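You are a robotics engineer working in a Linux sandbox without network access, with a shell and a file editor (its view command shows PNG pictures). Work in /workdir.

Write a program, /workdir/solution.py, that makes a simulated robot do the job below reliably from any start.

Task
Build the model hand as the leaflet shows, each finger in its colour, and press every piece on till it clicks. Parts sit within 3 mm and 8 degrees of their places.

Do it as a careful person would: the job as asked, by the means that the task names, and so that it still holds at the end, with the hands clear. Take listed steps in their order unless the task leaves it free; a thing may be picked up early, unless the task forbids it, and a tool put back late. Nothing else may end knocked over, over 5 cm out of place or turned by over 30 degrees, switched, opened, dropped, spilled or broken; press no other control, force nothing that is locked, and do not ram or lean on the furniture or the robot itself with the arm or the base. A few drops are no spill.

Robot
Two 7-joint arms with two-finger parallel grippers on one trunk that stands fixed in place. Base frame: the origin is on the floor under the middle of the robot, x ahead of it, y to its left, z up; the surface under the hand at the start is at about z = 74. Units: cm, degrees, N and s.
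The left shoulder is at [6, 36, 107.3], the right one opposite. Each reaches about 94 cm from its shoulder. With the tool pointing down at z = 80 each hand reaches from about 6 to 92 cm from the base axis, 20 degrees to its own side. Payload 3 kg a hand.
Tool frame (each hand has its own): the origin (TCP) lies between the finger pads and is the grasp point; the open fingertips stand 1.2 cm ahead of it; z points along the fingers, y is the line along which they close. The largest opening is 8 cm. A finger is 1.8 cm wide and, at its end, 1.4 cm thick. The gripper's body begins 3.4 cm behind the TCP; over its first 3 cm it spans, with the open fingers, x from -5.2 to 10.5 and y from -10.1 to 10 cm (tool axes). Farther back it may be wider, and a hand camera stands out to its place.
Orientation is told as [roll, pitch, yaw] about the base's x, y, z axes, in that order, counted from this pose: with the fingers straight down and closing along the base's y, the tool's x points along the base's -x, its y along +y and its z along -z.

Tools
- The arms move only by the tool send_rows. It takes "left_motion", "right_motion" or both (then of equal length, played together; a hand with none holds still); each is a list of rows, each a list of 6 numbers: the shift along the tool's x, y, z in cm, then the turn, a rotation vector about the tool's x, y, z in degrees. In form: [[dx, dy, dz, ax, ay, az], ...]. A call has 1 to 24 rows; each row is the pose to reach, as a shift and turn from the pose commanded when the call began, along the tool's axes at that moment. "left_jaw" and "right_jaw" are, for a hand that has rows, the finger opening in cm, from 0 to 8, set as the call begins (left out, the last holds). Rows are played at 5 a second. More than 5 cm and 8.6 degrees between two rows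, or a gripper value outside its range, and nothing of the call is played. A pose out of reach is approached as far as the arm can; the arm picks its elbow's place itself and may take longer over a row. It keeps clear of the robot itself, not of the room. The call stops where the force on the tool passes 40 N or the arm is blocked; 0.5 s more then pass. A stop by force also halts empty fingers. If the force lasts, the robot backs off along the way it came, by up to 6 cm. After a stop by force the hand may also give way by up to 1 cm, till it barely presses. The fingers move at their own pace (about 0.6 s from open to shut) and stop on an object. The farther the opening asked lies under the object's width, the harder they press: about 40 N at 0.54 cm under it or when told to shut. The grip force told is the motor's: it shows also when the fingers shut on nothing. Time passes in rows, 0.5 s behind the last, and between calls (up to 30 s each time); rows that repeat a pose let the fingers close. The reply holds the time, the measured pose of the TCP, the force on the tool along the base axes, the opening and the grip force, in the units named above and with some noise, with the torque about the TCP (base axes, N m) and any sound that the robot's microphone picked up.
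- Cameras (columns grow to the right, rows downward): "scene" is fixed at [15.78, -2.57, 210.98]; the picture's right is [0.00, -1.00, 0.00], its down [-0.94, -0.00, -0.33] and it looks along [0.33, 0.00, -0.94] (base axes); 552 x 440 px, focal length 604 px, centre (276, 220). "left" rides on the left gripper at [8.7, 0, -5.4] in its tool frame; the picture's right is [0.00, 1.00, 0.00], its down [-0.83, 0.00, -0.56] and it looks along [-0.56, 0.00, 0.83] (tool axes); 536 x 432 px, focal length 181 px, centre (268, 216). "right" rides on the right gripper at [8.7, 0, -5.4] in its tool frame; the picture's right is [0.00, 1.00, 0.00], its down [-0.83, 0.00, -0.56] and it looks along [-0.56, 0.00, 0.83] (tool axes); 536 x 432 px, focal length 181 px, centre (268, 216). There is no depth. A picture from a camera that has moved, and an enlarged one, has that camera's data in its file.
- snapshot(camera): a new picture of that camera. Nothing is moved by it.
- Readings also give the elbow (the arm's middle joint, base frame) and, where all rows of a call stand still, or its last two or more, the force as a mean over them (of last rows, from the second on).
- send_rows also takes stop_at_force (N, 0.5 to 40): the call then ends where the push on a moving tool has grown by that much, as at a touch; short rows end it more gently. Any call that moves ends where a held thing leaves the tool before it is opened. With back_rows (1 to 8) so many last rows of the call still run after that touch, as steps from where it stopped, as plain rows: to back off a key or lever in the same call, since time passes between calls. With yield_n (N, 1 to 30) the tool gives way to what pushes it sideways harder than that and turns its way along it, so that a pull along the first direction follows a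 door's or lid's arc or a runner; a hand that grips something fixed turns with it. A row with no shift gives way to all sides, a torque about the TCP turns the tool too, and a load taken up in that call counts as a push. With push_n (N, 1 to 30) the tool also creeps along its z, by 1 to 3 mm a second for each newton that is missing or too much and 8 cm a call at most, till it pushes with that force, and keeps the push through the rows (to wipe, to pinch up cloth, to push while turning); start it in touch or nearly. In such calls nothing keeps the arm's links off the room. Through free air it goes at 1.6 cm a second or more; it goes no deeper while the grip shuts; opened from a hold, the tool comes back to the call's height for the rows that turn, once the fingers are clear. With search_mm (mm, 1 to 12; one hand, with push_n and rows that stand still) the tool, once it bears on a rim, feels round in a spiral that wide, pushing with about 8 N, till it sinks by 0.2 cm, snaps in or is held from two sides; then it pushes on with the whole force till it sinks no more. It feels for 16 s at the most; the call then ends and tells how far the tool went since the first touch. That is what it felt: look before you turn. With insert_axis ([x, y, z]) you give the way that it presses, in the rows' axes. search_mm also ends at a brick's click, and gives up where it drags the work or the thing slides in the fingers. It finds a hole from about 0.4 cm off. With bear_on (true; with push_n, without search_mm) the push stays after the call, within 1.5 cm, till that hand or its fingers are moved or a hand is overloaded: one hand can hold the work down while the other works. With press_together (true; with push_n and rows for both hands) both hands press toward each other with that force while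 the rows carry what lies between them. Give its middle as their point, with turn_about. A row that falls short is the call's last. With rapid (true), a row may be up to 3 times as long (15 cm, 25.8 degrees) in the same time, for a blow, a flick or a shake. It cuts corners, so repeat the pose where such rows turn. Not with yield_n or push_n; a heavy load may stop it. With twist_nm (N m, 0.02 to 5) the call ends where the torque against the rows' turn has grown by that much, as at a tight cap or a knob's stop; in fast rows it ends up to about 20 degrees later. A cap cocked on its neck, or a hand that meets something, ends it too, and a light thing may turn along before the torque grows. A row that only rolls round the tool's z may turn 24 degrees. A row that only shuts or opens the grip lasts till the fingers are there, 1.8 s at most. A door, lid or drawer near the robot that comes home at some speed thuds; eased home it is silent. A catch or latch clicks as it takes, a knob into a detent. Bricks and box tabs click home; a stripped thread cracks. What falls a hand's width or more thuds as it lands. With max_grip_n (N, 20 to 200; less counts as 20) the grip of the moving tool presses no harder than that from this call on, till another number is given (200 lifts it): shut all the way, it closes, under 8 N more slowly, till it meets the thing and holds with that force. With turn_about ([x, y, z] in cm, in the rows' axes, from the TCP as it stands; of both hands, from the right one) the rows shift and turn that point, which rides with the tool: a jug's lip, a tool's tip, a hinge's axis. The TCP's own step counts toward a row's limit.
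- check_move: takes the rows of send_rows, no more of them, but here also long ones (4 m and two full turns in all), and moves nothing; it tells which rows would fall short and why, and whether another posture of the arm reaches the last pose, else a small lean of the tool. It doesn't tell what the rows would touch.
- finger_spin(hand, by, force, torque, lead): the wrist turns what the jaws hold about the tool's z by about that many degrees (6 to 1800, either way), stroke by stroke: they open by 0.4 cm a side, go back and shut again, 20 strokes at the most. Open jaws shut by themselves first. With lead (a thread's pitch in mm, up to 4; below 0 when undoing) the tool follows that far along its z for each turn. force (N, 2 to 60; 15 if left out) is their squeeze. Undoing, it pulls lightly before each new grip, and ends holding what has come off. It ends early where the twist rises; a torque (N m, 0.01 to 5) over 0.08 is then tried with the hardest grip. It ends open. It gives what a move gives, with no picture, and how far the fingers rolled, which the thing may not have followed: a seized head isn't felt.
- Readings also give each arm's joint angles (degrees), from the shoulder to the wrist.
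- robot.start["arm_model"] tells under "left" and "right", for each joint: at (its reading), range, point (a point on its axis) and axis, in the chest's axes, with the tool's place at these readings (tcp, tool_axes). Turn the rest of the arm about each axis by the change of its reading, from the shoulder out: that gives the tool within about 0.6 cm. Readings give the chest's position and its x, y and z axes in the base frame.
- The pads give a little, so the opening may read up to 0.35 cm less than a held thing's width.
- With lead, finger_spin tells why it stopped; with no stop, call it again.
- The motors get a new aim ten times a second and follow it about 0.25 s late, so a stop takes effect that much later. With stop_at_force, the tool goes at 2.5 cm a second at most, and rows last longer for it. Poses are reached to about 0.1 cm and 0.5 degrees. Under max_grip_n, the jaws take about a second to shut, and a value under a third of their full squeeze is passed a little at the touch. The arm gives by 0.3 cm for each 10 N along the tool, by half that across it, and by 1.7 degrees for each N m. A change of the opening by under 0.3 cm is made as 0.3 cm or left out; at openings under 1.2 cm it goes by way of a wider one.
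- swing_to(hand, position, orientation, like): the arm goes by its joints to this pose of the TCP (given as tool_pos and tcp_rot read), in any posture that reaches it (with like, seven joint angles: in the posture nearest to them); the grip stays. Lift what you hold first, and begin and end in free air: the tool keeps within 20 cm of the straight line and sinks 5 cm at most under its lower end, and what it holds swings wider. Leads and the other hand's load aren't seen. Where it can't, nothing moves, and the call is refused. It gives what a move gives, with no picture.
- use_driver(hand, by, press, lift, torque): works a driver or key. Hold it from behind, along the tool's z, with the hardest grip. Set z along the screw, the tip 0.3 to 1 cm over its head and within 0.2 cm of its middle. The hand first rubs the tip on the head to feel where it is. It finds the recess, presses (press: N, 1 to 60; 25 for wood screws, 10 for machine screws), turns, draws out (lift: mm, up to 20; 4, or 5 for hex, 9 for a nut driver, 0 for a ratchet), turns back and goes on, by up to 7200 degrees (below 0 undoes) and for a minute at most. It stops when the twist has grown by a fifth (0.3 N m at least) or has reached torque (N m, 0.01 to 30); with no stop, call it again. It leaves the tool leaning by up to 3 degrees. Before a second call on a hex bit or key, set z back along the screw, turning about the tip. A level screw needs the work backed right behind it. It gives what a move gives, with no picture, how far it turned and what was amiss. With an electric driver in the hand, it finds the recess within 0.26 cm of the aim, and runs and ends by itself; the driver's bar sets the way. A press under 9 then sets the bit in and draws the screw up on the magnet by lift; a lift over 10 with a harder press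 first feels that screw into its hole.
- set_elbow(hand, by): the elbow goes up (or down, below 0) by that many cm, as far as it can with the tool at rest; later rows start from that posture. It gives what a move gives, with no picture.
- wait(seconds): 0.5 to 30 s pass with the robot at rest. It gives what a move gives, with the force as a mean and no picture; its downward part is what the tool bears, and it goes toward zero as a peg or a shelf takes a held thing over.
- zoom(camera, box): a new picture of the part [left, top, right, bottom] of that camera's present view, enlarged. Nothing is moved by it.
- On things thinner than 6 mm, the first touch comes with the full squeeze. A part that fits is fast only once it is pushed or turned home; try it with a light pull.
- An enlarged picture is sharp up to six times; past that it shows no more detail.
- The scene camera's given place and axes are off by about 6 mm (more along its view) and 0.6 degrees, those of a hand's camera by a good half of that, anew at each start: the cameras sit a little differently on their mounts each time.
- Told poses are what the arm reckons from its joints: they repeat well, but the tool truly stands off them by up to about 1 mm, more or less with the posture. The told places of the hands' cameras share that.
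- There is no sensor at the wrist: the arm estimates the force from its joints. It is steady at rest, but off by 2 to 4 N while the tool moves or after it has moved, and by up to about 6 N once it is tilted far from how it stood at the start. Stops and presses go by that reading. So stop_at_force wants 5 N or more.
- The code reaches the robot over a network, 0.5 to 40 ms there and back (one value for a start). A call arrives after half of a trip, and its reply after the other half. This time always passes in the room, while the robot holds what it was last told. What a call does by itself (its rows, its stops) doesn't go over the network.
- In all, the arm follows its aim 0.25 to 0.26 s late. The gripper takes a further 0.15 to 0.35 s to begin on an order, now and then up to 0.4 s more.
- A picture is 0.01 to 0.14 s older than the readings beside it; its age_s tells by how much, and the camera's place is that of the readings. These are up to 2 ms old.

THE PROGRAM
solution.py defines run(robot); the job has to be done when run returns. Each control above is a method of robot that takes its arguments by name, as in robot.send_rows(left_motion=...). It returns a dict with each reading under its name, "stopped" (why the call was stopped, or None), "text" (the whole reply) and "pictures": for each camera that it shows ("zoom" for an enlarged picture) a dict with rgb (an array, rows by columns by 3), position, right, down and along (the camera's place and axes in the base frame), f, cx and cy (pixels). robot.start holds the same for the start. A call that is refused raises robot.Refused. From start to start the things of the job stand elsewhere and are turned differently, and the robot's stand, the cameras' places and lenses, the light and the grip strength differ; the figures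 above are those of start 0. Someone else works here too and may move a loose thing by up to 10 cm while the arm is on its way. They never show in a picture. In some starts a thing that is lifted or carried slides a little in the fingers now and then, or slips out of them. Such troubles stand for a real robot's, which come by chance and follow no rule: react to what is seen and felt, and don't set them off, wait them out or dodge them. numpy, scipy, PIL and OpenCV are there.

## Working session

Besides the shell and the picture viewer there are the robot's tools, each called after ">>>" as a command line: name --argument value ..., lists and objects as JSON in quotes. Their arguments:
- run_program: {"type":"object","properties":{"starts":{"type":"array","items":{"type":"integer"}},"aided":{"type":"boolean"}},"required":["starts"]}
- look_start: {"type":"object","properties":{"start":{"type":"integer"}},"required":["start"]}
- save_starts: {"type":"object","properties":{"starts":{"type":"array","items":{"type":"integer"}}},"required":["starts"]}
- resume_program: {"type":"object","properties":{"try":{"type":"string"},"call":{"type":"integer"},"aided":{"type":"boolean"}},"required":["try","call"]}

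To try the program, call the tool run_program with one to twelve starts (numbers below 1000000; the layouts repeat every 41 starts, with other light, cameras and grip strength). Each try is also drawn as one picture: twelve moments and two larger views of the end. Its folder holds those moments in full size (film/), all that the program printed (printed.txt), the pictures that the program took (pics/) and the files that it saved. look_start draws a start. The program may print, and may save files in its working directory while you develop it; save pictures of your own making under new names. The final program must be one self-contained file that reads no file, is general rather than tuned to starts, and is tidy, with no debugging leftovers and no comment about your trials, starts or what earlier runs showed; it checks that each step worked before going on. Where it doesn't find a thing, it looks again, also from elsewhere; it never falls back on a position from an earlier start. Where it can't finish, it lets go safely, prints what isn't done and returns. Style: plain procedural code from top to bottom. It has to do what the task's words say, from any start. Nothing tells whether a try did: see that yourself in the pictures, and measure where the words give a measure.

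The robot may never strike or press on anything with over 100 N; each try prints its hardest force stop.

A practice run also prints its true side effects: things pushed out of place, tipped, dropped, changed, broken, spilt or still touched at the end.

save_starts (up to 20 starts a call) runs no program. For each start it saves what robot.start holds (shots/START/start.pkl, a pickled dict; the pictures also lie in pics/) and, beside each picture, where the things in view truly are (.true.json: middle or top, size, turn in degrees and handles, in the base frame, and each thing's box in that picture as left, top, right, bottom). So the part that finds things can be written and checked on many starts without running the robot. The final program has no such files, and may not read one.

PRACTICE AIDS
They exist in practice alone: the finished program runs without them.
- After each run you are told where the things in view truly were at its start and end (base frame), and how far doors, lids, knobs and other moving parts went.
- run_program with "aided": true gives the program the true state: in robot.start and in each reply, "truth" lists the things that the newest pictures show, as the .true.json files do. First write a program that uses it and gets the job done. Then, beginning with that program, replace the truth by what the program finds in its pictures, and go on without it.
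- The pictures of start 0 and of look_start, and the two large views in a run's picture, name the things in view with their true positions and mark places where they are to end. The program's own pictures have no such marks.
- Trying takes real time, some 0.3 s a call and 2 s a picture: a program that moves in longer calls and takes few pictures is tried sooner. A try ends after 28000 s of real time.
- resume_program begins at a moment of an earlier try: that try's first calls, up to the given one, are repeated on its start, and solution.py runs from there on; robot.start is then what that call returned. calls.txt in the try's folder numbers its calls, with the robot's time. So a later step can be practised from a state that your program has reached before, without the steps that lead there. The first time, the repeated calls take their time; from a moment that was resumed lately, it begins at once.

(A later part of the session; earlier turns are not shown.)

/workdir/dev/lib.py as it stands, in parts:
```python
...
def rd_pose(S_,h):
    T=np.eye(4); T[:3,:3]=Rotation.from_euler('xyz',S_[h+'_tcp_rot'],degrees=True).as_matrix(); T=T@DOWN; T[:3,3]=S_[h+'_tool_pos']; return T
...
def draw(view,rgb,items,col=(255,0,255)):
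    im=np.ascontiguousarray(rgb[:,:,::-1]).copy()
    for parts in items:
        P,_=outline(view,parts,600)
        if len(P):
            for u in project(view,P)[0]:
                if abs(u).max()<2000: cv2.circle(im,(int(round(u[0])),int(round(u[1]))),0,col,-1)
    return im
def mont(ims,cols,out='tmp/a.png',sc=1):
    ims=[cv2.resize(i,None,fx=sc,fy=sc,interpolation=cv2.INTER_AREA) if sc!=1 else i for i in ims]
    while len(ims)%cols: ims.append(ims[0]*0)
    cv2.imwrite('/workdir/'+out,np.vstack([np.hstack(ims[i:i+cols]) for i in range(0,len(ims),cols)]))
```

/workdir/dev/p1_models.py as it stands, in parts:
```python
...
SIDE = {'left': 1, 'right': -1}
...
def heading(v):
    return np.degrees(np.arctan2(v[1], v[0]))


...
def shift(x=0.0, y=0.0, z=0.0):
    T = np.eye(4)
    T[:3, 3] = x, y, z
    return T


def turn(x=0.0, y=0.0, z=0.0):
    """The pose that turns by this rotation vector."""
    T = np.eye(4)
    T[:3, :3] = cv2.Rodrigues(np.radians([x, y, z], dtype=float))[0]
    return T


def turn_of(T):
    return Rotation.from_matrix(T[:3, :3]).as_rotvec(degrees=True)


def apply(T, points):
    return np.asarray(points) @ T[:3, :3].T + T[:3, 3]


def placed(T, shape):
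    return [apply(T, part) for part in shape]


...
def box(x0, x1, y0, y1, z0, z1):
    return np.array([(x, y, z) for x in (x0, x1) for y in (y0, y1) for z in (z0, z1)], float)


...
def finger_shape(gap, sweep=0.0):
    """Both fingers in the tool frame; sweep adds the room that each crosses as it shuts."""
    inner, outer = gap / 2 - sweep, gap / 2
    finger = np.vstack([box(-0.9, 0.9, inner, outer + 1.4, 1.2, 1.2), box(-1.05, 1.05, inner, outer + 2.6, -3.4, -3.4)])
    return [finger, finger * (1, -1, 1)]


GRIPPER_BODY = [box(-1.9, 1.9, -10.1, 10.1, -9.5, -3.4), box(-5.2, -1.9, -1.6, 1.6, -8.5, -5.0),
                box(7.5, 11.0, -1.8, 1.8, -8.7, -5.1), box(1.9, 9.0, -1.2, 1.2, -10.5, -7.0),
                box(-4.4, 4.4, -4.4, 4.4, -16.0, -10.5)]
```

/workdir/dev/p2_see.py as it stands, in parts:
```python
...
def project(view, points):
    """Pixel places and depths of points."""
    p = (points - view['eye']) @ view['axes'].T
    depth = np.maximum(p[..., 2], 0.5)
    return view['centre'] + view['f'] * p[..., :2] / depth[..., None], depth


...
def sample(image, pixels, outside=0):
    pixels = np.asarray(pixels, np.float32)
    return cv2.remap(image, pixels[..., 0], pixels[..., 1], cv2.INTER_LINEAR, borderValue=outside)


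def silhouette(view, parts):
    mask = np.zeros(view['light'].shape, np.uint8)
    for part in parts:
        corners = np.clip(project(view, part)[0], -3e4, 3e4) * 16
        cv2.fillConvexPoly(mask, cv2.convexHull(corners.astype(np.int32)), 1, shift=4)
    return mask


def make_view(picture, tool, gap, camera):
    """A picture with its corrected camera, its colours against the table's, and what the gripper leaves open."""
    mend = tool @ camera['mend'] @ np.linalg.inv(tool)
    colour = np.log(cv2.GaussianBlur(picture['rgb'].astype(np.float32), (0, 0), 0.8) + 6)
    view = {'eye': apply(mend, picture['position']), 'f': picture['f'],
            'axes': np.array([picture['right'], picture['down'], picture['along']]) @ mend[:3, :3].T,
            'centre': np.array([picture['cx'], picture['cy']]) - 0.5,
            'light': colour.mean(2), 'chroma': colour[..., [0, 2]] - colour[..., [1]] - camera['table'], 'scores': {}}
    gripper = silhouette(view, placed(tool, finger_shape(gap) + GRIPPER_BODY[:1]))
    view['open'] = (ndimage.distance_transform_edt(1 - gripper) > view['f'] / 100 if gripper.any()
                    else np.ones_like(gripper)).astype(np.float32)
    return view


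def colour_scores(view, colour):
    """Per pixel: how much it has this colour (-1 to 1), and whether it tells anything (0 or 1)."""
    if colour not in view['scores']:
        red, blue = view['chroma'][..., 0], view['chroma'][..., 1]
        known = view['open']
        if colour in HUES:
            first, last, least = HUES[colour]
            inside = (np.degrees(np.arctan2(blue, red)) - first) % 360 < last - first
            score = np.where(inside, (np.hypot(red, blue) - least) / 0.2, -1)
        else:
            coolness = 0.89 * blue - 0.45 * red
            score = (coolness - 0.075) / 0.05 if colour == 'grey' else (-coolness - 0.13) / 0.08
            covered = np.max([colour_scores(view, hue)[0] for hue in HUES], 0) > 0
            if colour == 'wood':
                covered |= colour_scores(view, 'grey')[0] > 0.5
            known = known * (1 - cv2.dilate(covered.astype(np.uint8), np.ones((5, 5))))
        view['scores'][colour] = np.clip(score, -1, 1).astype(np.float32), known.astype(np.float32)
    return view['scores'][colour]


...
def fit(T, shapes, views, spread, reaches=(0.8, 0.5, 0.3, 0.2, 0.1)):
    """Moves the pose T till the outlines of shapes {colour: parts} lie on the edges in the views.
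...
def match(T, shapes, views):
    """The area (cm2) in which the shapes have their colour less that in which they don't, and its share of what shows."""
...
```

View /workdir/tmp/a.png

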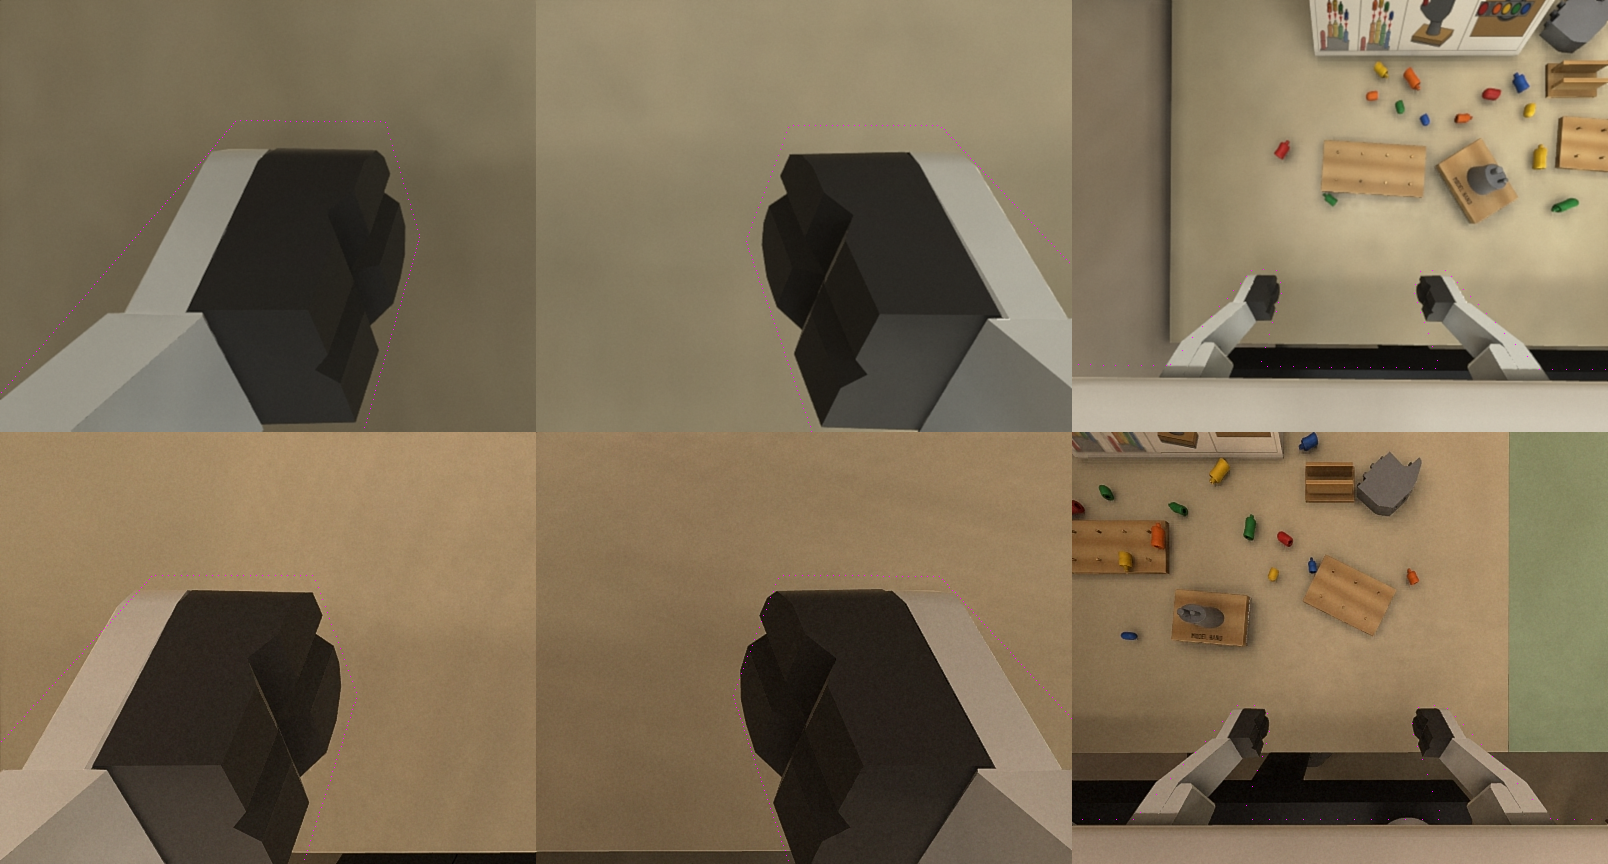

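```bash
cd /workdir; cat > tmp/w.py <<'E'
exec(open('/workdir/dev/lib.py').read())
rows=[];rhs=[];k=0;ang=[]
SS=(0,1,3,5,7,8,12,14,18,24,30,31)
for s in SS:
    D=pickle.load(open(f'runs/014_start{s}/survey.pkl','rb')); st=D['start']
    for h in ('left','right'):
        for S_,p in [(st,st['pictures'][h])]+[(S_,ps[0]) for hh,S_,ps in D['views'] if hh==h]:
            T=rd_pose(S_,h); A=np.array([p['right'],p['down'],p['along']])@T[:3,:3]; ang.append(np.degrees(np.arctan2(-A[2,0],A[2,2])))
            r=np.zeros((3,3+72)); r[:,:3]=T[:3,:3]; r[:,3+3*k:6+3*k]=np.eye(3); rows.append(r); rhs.append(p['position']-T[:3,3])
        k+=1
A=np.vstack(rows+[np.c_[np.zeros((72,3)),0.1*np.eye(72)]]); b=np.r_[np.concatenate(rhs),np.zeros(72)]
x=np.linalg.lstsq(A,b,rcond=None)[0]; print(np.round(x[:3],3).tolist(),np.mean(ang),np.std((A@x-b)[:-72]),np.std(x[3:]))
CAL=pickle.load(open('tmp/cal.pkl','rb')); s,h=0,'left'
D=pickle.load(open(f'runs/014_start{s}/survey.pkl','rb')); S_,ps=D['fingers'][h]; T=rd_pose(S_,h); v=make_view(ps[0],T,8,CAL[s,h])
e=apply(np.linalg.inv(T),v['eye']); Ax=v['axes']@T[:3,:3]
def hit(u,ax,val):
    r=np.r_[(np.array(u)-v['centre'])/v['f'],1]@Ax; return e+r*(val-e[ax])/r[ax]
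for u in [(268,150),(378,150),(188,310),(308,311),(330,207),(210,153),(125,312)]: print('x',u,hit(u,0,0.85))
for u in [(378,150),(390,175),(383,193),(400,203),(405,240),(395,300),(370,323),(378,350),(357,421),(308,311),(333,350),(318,370)]: print('y',u,hit(u,1,-4))
for u in [(263,423),(202,315)]: print('z',u,hit(u,2,-0.9))
E
python tmp/w.py
```

```text
[8.651, -0.001, -5.323] 34.21966792432712 0.013260435609542204 0.05602092862148793
x (268, 150) [ 0.85 -5.    0.91]
x (378, 150) [ 0.85 -3.98  0.91]
x (188, 310) [ 0.85 -5.04 -0.64]
x (308, 311) [ 0.85 -4.08 -0.64]
x (330, 207) [ 0.85 -4.22  0.31]
x (210, 153) [ 0.85 -5.52  0.87]
x (125, 312) [ 0.85 -5.54 -0.66]
y (378, 150) [ 0.82 -4.    0.94]
y (390, 175) [ 0.36 -4.    1.01]
y (383, 193) [ 0.37 -4.    0.8 ]
y (400, 203) [-0.11 -4.    1.03]
y (405, 240) [-0.54 -4.    0.91]
y (395, 300) [-0.76 -4.    0.42]
y (370, 323) [-0.32 -4.   -0.07]
y (378, 350) [-0.72 -4.   -0.09]
y (357, 421) [-0.74 -4.   -0.72]
y (308, 311) [ 1.02 -4.   -0.74]
y (333, 350) [ 0.29 -4.   -0.65]
y (318, 370) [ 0.45 -4.   -0.9 ]
z (263, 423) [-0.4  -4.67 -0.9 ]
z (202, 315) [ 1.24 -4.7  -0.9 ]
```

```bash
cd /workdir; python - <<'E'
s=open('dev/p1_models.py').read()
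s+='''# The dark pads at the widest opening, and the camera's nominal mount, in the tool frame.
PAD = np.array([(0.85, 5.0, 0.91), (0.82, 4, 0.94), (-0.45, 4, 0.95), (-0.74, 4, 0.42), (-0.74, 4, -0.72),
                (-0.75, 4.85, -0.72), (0.85, 5.0, -0.66)])
MOUNT = shift(8.651, 0, -5.323) @ turn(y=-34.22) @ turn(z=90)
'''
open('dev/p1_models.py','w').write(s)
s=open('dev/p2_see.py').read()
a=s.index('def make_view'); b=s.index('def colour_scores')
s=s[:a]+'''def make_view(picture, gap, camera):
    """A hand camera's picture: its corrected place, its colours against the table's, and what the gripper leaves open."""
    told = shift(*picture['position'])
    told[:3, :3] = np.c_[picture['right'], picture['down'], picture['along']]
    tool = told @ np.linalg.inv(MOUNT)
    lens = tool @ camera['mount']
    colour = np.log(cv2.GaussianBlur(picture['rgb'].astype(np.float32), (0, 0), 0.8) + 6)
    view = {'tool': tool, 'eye': lens[:3, 3], 'axes': lens[:3, :3].T, 'f': picture['f'],
            'centre': np.array([picture['cx'], picture['cy']]) - 0.5, 'light': colour.mean(2),
            'chroma': colour[..., [0, 2]] - colour[..., [1]] - camera['table'], 'scores': {}}
    gripper = silhouette(view, placed(tool, finger_shape(gap) + GRIPPER_BODY[:1]))
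    view['open'] = (cv2.distanceTransform(1 - gripper, cv2.DIST_L2, 3) > view['f'] / 200).astype(np.float32)
    return view


'''+s[b:]
s+='''

def true_mount(view):
    """Where the camera sits on the gripper, from its view of the open pads; None if they don't show clearly."""
    pads = {'pad': [PAD, PAD * (1, -1, 1)]}
    light = view['light']
    dark = np.percentile(light[silhouette(view, placed(view['tool'], pads['pad'])) > 0], 20)
    score = np.clip(((dark + np.median(light)) / 2 + 0.1 - light) / 0.2, -1, 1).astype(np.float32)
    view['scores']['pad'] = score, np.ones_like(score)
    seen = fit(view['tool'], pads, [view], [0.5, 0.5, 0.5, 0.4, 0.4, 0.4], (1.0, 0.8, 0.5, 0.3, 0.2, 0.1, 0.1))
    if match(seen, pads, [view])[1] < 0.7:
        return None
    return np.linalg.inv(seen) @ view['tool'] @ MOUNT
'''
open('dev/p2_see.py','w').write(s)
E
cat > tmp/w.py <<'E'
exec(open('/workdir/dev/lib.py').read())
cam={'mount':MOUNT,'table':np.zeros(2,np.float32)}; out=[];ims=[]
for s in range(43):
    st=pickle.load(open(f'shots/{s}/start.pkl','rb'))
    for h in SIDE:
        p=st['pictures'][h]; v=make_view(p,8,cam); m=true_mount(v)
        if m is None: print(s,h,'none'); continue
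        out.append(np.r_[m[:3,3]-MOUNT[:3,3],turn_of(m@np.linalg.inv(MOUNT))])
        if s in (0,1,3,18,31,14): print(s,h,out[-1])
        if s<12:
            v=make_view(p,8,{'mount':m,'table':0}); ims.append(cv2.resize(draw(v,p['rgb'],[placed(v['tool'],[PAD,PAD*(1,-1,1)])])[255:335,165:371],None,fx=1.8,fy=1.8))
out=np.array(out); print(out.mean(0),out.std(0)); mont(ims,4)
E
python tmp/w.py
```

```text
0 left [ 0.43 -0.45 -0.13  0.09  0.01 -0.03]
0 right [ 0.21  0.06 -0.26  0.02  0.01  0.01]
1 left [-0.5  -0.24  0.47  0.03  0.   -0.01]
1 right [ 0.02 -0.04  0.26 -0.05  0.01  0.01]
3 left [-0.18  0.07 -0.01 -0.12  0.01  0.07]
3 right [ 0.41  0.09  0.27 -0.19 -0.01  0.11]
14 left [ 0.42 -0.09 -0.55  0.11  0.01 -0.03]
14 right [ 0.31 -0.08 -0.44 -0.34 -0.02  0.18]
18 left [ 0.29  0.11 -0.47 -0.09  0.02 -0.01]
18 right [ 0.09 -0.28 -0.37 -0.02  0.02  0.02]
31 left [ 0.25 -0.04  0.28 -0.01  0.02  0.02]
31 right [-0.1   0.11  0.04  0.01  0.02  0.04]
38 left none
[ 0.13  0.03 -0.17 -0.03  0.01  0.02] [0.28 0.22 0.38 0.1  0.01 0.06]
```

View /workdir/tmp/a.png

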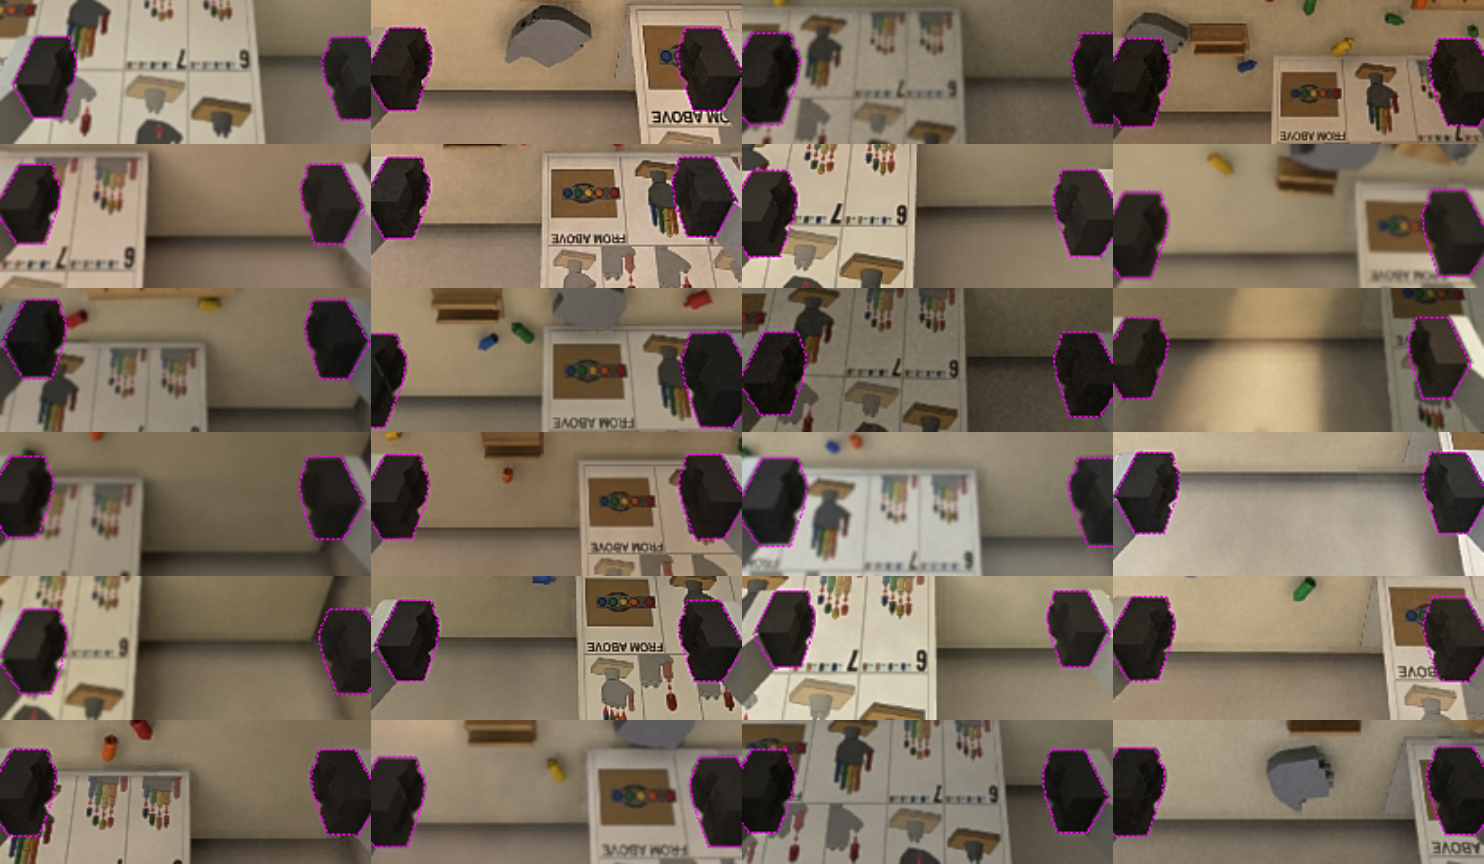

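```bash
cd /workdir; python - <<'E'
s=open('dev/p1_models.py').read()
a=s.index('PAD = np'); b=s.index('MOUNT = ')
s=s[:a]+'''PAD = np.array([(0.74, 5.0, 1.08), (0.71, 4, 1.11), (-0.56, 4, 1.12), (-0.85, 4, 0.59), (-0.85, 4, -0.55),
                (-0.86, 4.85, -0.55), (0.74, 5.0, -0.49)])
'''+s[b:]
open('dev/p1_models.py','w').write(s)
E
cat >> dev/lib.py <<'E'
def survey_views(s):
    D=pickle.load(open(f'/workdir/runs/014_start{s}/survey.pkl','rb')); cams={}; views=[]
    for h,S_,ps in D['views']:
        if h not in cams:
            v=make_view(ps[0],8,{'mount':MOUNT,'table':np.zeros(2,np.float32)})
            cams[h]={'mount':true_mount(v),'table':np.median(v['chroma'][140:250,130:400].reshape(-1,2),0)}
        for p in ps:
            v=make_view(p,8,cams[h]); v['rgb']=p['rgb']; views.append(v)
    return D,cams,views
def rectify(v,T,xr,yr,s):
    X,Y=np.meshgrid(np.arange(xr[0]*s,xr[1]*s)/s,np.arange(yr[1]*s,yr[0]*s,-1)/s)
    im=sample(np.ascontiguousarray(v['rgb'][:,:,::-1]),project(v,apply(T,np.dstack([X,Y,0*X])))[0])
    for x in range(int(np.ceil(xr[0])),int(xr[1])+1):
        for y in range(int(np.ceil(yr[0])),int(yr[1])+1):
            cv2.circle(im,(int((x-xr[0])*s),int((yr[1]-y)*s)),1 if x%5==0 and y%5==0 else 0,(255,255,0),-1)
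    return im
E
cat > tmp/w.py <<'E'
exec(open('/workdir/dev/lib.py').read())
ims=[]
for s,guess,size,ks in ((0,(57.8,14.8,87),(21,10.4),(4,5)),(0,(62.5,-30.5,85),(16,10.4),(1,2)),(0,(76.3,-25,90),(10,7),(7,8))):
    D,cams,views=survey_views(s)
    T=shift(guess[0],guess[1],74)@turn(z=guess[2]); sh={'wood':[box(-size[0]/2,size[0]/2,-size[1]/2,size[1]/2,0,0.9)]}
    T=fit(T,sh,views,[2,2,.01,.01,.01,10]); print(T[:3,3],heading(T[:,0]),match(T,sh,views))
    for k in ks: ims.append(rectify(views[k],T@shift(z=0.9),(-12,12),(-7,7),28))
mont(ims,2)
E
python tmp/w.py
```

```text
[58.11 15.79 74.  ] 86.51964232168379 (np.float64(1283.321637439052), np.float64(0.9304619683010177))
[ 62.97 -30.27  74.  ] 85.45426559536294 (np.float64(771.7943478891634), np.float64(0.8984833830581889))
[ 76.52 -25.09  74.  ] 90.096965170718 (np.float64(308.4983513688514), np.float64(0.7365862586730965))
```

View /workdir/tmp/a.png

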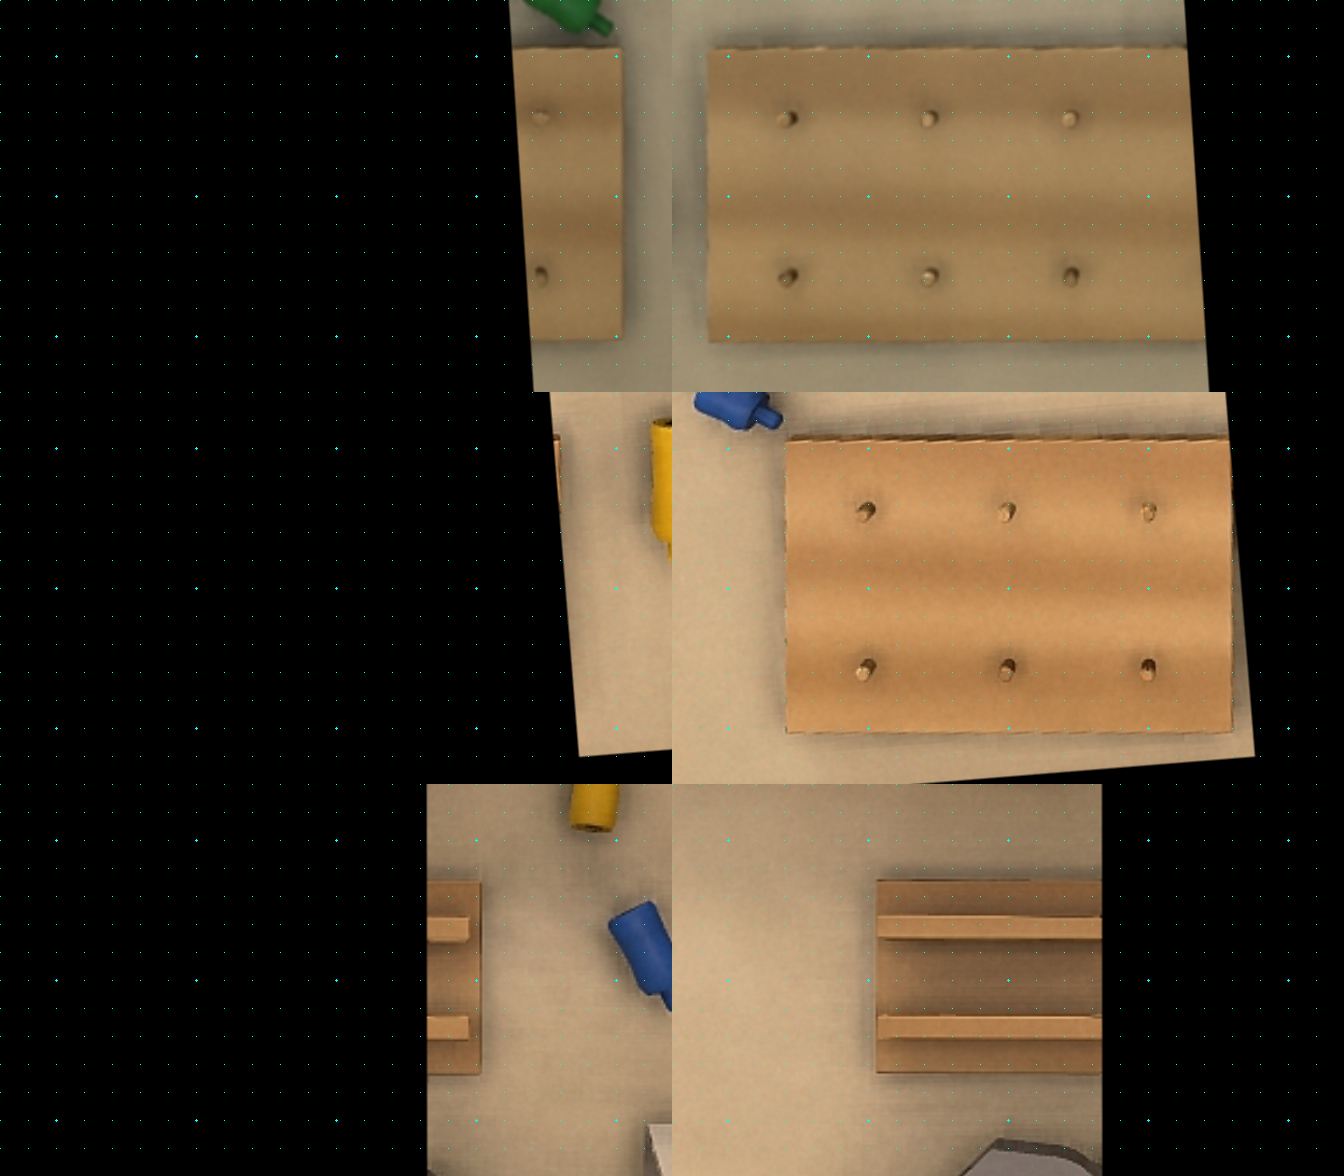

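```bash
cd /workdir; cat > tmp/w.py <<'E'
exec(open('/workdir/dev/lib.py').read())
ims=[]
D,cams,views=survey_views(0)
T=shift(76.52,-24.9,74)@turn(z=90)
for k in (9,11,0,2):
    v=views[k]; print(v['eye'])
    for parts in ([box(-4.7,4.7,-3.5,3.5,0,0.8),box(-4.5,4.5,1.35,2.15,0,3),box(-4.5,4.5,-2.15,-1.35,0,3)],):
        u=project(v,T[:3,3])[0]; w=dict(v); sc=1200/v['f']*2; w['f']=v['f']*sc; w['centre']=(v['centre']-u)*sc+(268,216)
        rgb=cv2.warpAffine(v['rgb'],np.array([[sc,0,268-u[0]*sc],[0,sc,216-u[1]*sc]]),(536,432),flags=cv2.INTER_CUBIC)
        im=rgb[:,:,::-1].copy()
        for p in placed(T,parts):
            for q in project(w,p)[0]: cv2.circle(im,(int(q[0]),int(q[1])),2,(255,0,255),-1)
        ims.append(im)
mont(ims,4,sc=0.7)
E
python tmp/w.py; cat > tmp/w2.py <<'E'
exec(open('/workdir/dev/lib.py').read())
im=np.full((900,1500,3),255,np.uint8)
for i,s in enumerate((0,1,3,5,7,8,12,14,18,24,30,31)):
    D,cams,views=survey_views(s)
    for j,(k,X,Y) in enumerate(((3,np.arange(42,70,.5),np.arange(40,75,.25)),(0,np.arange(42,70,.5),-np.arange(40,75,.25)),(0,None,None))):
        v=views[k]
        if X is None: Y_,X_=np.meshgrid(np.arange(-28,-16,.5),np.arange(42,15,-.25)); P=np.dstack([X_,Y_,0*X_+74])
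        else: X_,Y_=np.meshgrid(X,Y); P=np.dstack([X_,Y_,0*X_+74])
        u=project(v,P)[0]; c=np.median(sample(v['chroma'],u),1); l=np.median(sample(v['light'],u),1); l-=l[0]
        for arr,col in ((c[:,0]*200,(0,0,255)),(c[:,1]*200,(255,0,0)),(l*50,(0,0,0))):
            cv2.polylines(im,[np.c_[(i%3)*500+j*165+np.arange(len(arr)),(i//3)*225+90-arr].astype(np.int32)],False,col)
    cv2.putText(im,str(s),((i%3)*500,(i//3)*225+20),0,.6,(0,128,0))
cv2.imwrite('tmp/b.png',im)
E
python tmp/w2.py
```

```text
[ 76.37  22.17 111.91]
[ 76.39  22.14 111.95]
[ 47.93 -22.08 112.04]
[ 47.94 -22.06 112.05]Traceback (most recent call last):
  File "/workdir/tmp/w2.py", line 4, in <module>
    D,cams,views=survey_views(s)
                 ~~~~~~~~~~~~^^^
  File "<string>", line 31, in survey_views
  File "sol", line 182, in make_view
ValueError: matmul: Input operand 1 does not have enough dimensions (has 0, gufunc core with signature (n?,k),(k,m?)->(n?,m?) requires 1)
```

View /workdir/tmp/a.png

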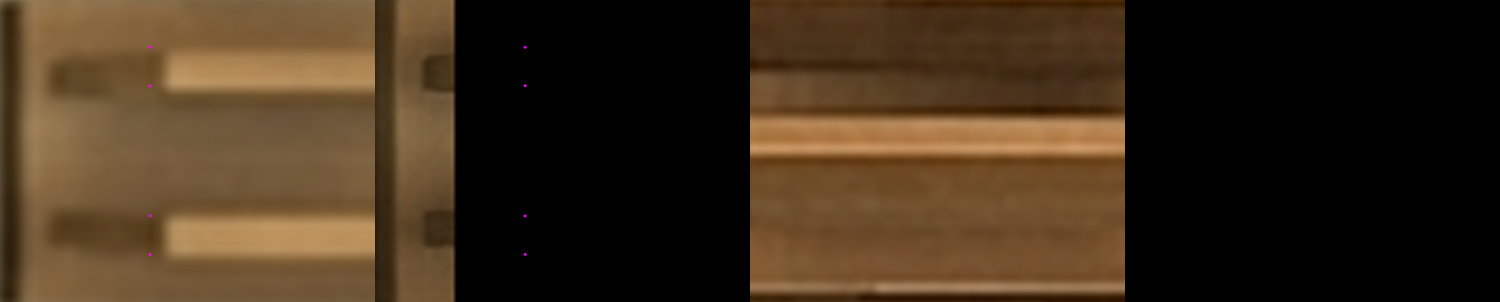

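View /workdir/tmp/b.png

```text
The path /workdir/tmp/b.png does not exist. Please provide a valid path.
```

```bash
cd /workdir; cat > tmp/w.py <<'E'
exec(open('/workdir/dev/lib.py').read())
cam={'mount':MOUNT,'table':np.zeros(2,np.float32)}; ims=[]
for s in (0,1,3,5,7,8,12,14,18,24,30,31):
    D=pickle.load(open(f'runs/014_start{s}/survey.pkl','rb'))
    for h in SIDE:
        o=[]
        for p in [D['start']['pictures'][h]]+[ps[0] for hh,_,ps in D['views'] if hh==h]:
            v=make_view(p,8,cam); m=true_mount(v); o.append(None if m is None else m[:3,3]-MOUNT[:3,3])
            if m is None: ims.append(cv2.resize(np.hstack([p['rgb'][245:345,155:381,::-1],np.dstack([(v['scores']['pad'][0][245:345,155:381]*127+128).astype(np.uint8)]*3)]),None,fx=1.6,fy=1.6))
        print(s,h[0],*o)
mont(ims,2)
E
python tmp/w.py
```

```text
0 l [ 0.32 -0.45  0.04] [ 0.32 -0.46  0.02] [ 0.32 -0.46  0.01]
0 r [ 0.1   0.06 -0.09] [ 0.11  0.06 -0.11] [ 0.11  0.05 -0.11]
1 l [-0.61 -0.24  0.64] [-0.6  -0.25  0.62] [-0.6  -0.23  0.61]
1 r [-0.09 -0.04  0.43] [-0.08 -0.04  0.42] [-0.1  -0.05  0.42]
3 l [-0.29  0.07  0.16] [-0.31  0.05  0.17] [-0.29  0.06  0.15]
3 r [0.3  0.09 0.44] [0.29 0.09 0.45] [0.28 0.07 0.44]
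5 l [ 0.44 -0.08  0.23] [ 0.44 -0.09  0.24] [ 0.42 -0.09  0.23]
5 r [ 0.34  0.35 -0.22] [ 0.27  0.33 -0.2 ] [ 0.25  0.32 -0.2 ]
7 l [-0.46 -0.31  0.29] None None
7 r [-0.02 -0.08 -0.3 ] [-0.02 -0.09 -0.32] [-0.04 -0.09 -0.32]
8 l [ 0.02 -0.23  0.16] None None
8 r [ 0.23 -0.08 -0.33] [ 0.23 -0.08 -0.34] [ 0.21 -0.09 -0.33]
12 l [0.45 0.17 0.11] None None
12 r [0.04 0.11 0.19] [0.02 0.12 0.19] [0.   0.11 0.17]
14 l [ 0.31 -0.09 -0.38] [ 0.3  -0.12 -0.39] [ 0.29 -0.12 -0.43]
14 r [ 0.2  -0.08 -0.27] [ 0.2  -0.08 -0.26] [ 0.18 -0.09 -0.3 ]
18 l [ 0.18  0.11 -0.3 ] [ 0.19  0.1  -0.3 ] [ 0.18  0.1  -0.31]
18 r [-0.02 -0.28 -0.2 ] [-0.01 -0.29 -0.21] [-0.01 -0.29 -0.21]
24 l [-0.34 -0.08  0.05] [-0.33 -0.1   0.02] [-0.33 -0.09  0.01]
24 r [-0.11 -0.01 -0.21] [-0.11 -0.03 -0.23] [-0.13 -0.04 -0.24]
30 l [ 0.31  0.05 -0.07] [ 0.31  0.03 -0.11] [ 0.29  0.04 -0.1 ]
30 r [0.12 0.48 0.16] [0.12 0.47 0.16] [0.11 0.47 0.15]
31 l [ 0.14 -0.04  0.45] None None
31 r [-0.21  0.11  0.21] [-0.21  0.11  0.2 ] [-0.23  0.11  0.21]
```

View /workdir/tmp/a.png

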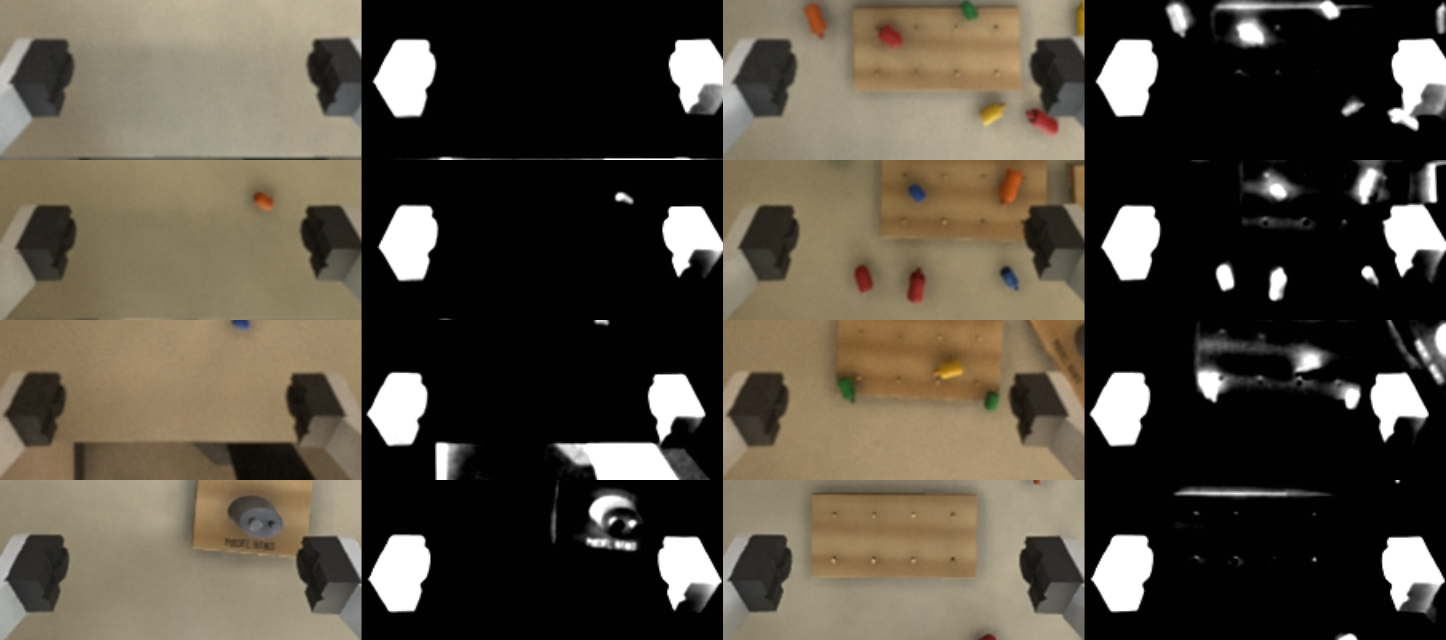

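```bash
cd /workdir; sed -i 's/if match(seen, pads, \[view\])\[1\] < 0.7:/if match(seen, pads, [view])[1] < 0.5:/' dev/p2_see.py; python tmp/w.py 2>/dev/null | grep -E "^(7|8|12|31) l"; python tmp/w2.py
```

```text
7 l [-0.46 -0.31  0.29] [-0.48 -0.33  0.28] [-0.49 -0.32  0.29]
8 l [ 0.02 -0.23  0.16] [-0.01 -0.27  0.16] [-0.02 -0.25  0.14]
12 l [0.45 0.17 0.11] [0.36 0.17 0.17] [0.36 0.18 0.16]
31 l [ 0.14 -0.04  0.45] [ 0.15 -0.06  0.41] [ 0.13 -0.06  0.43]
```

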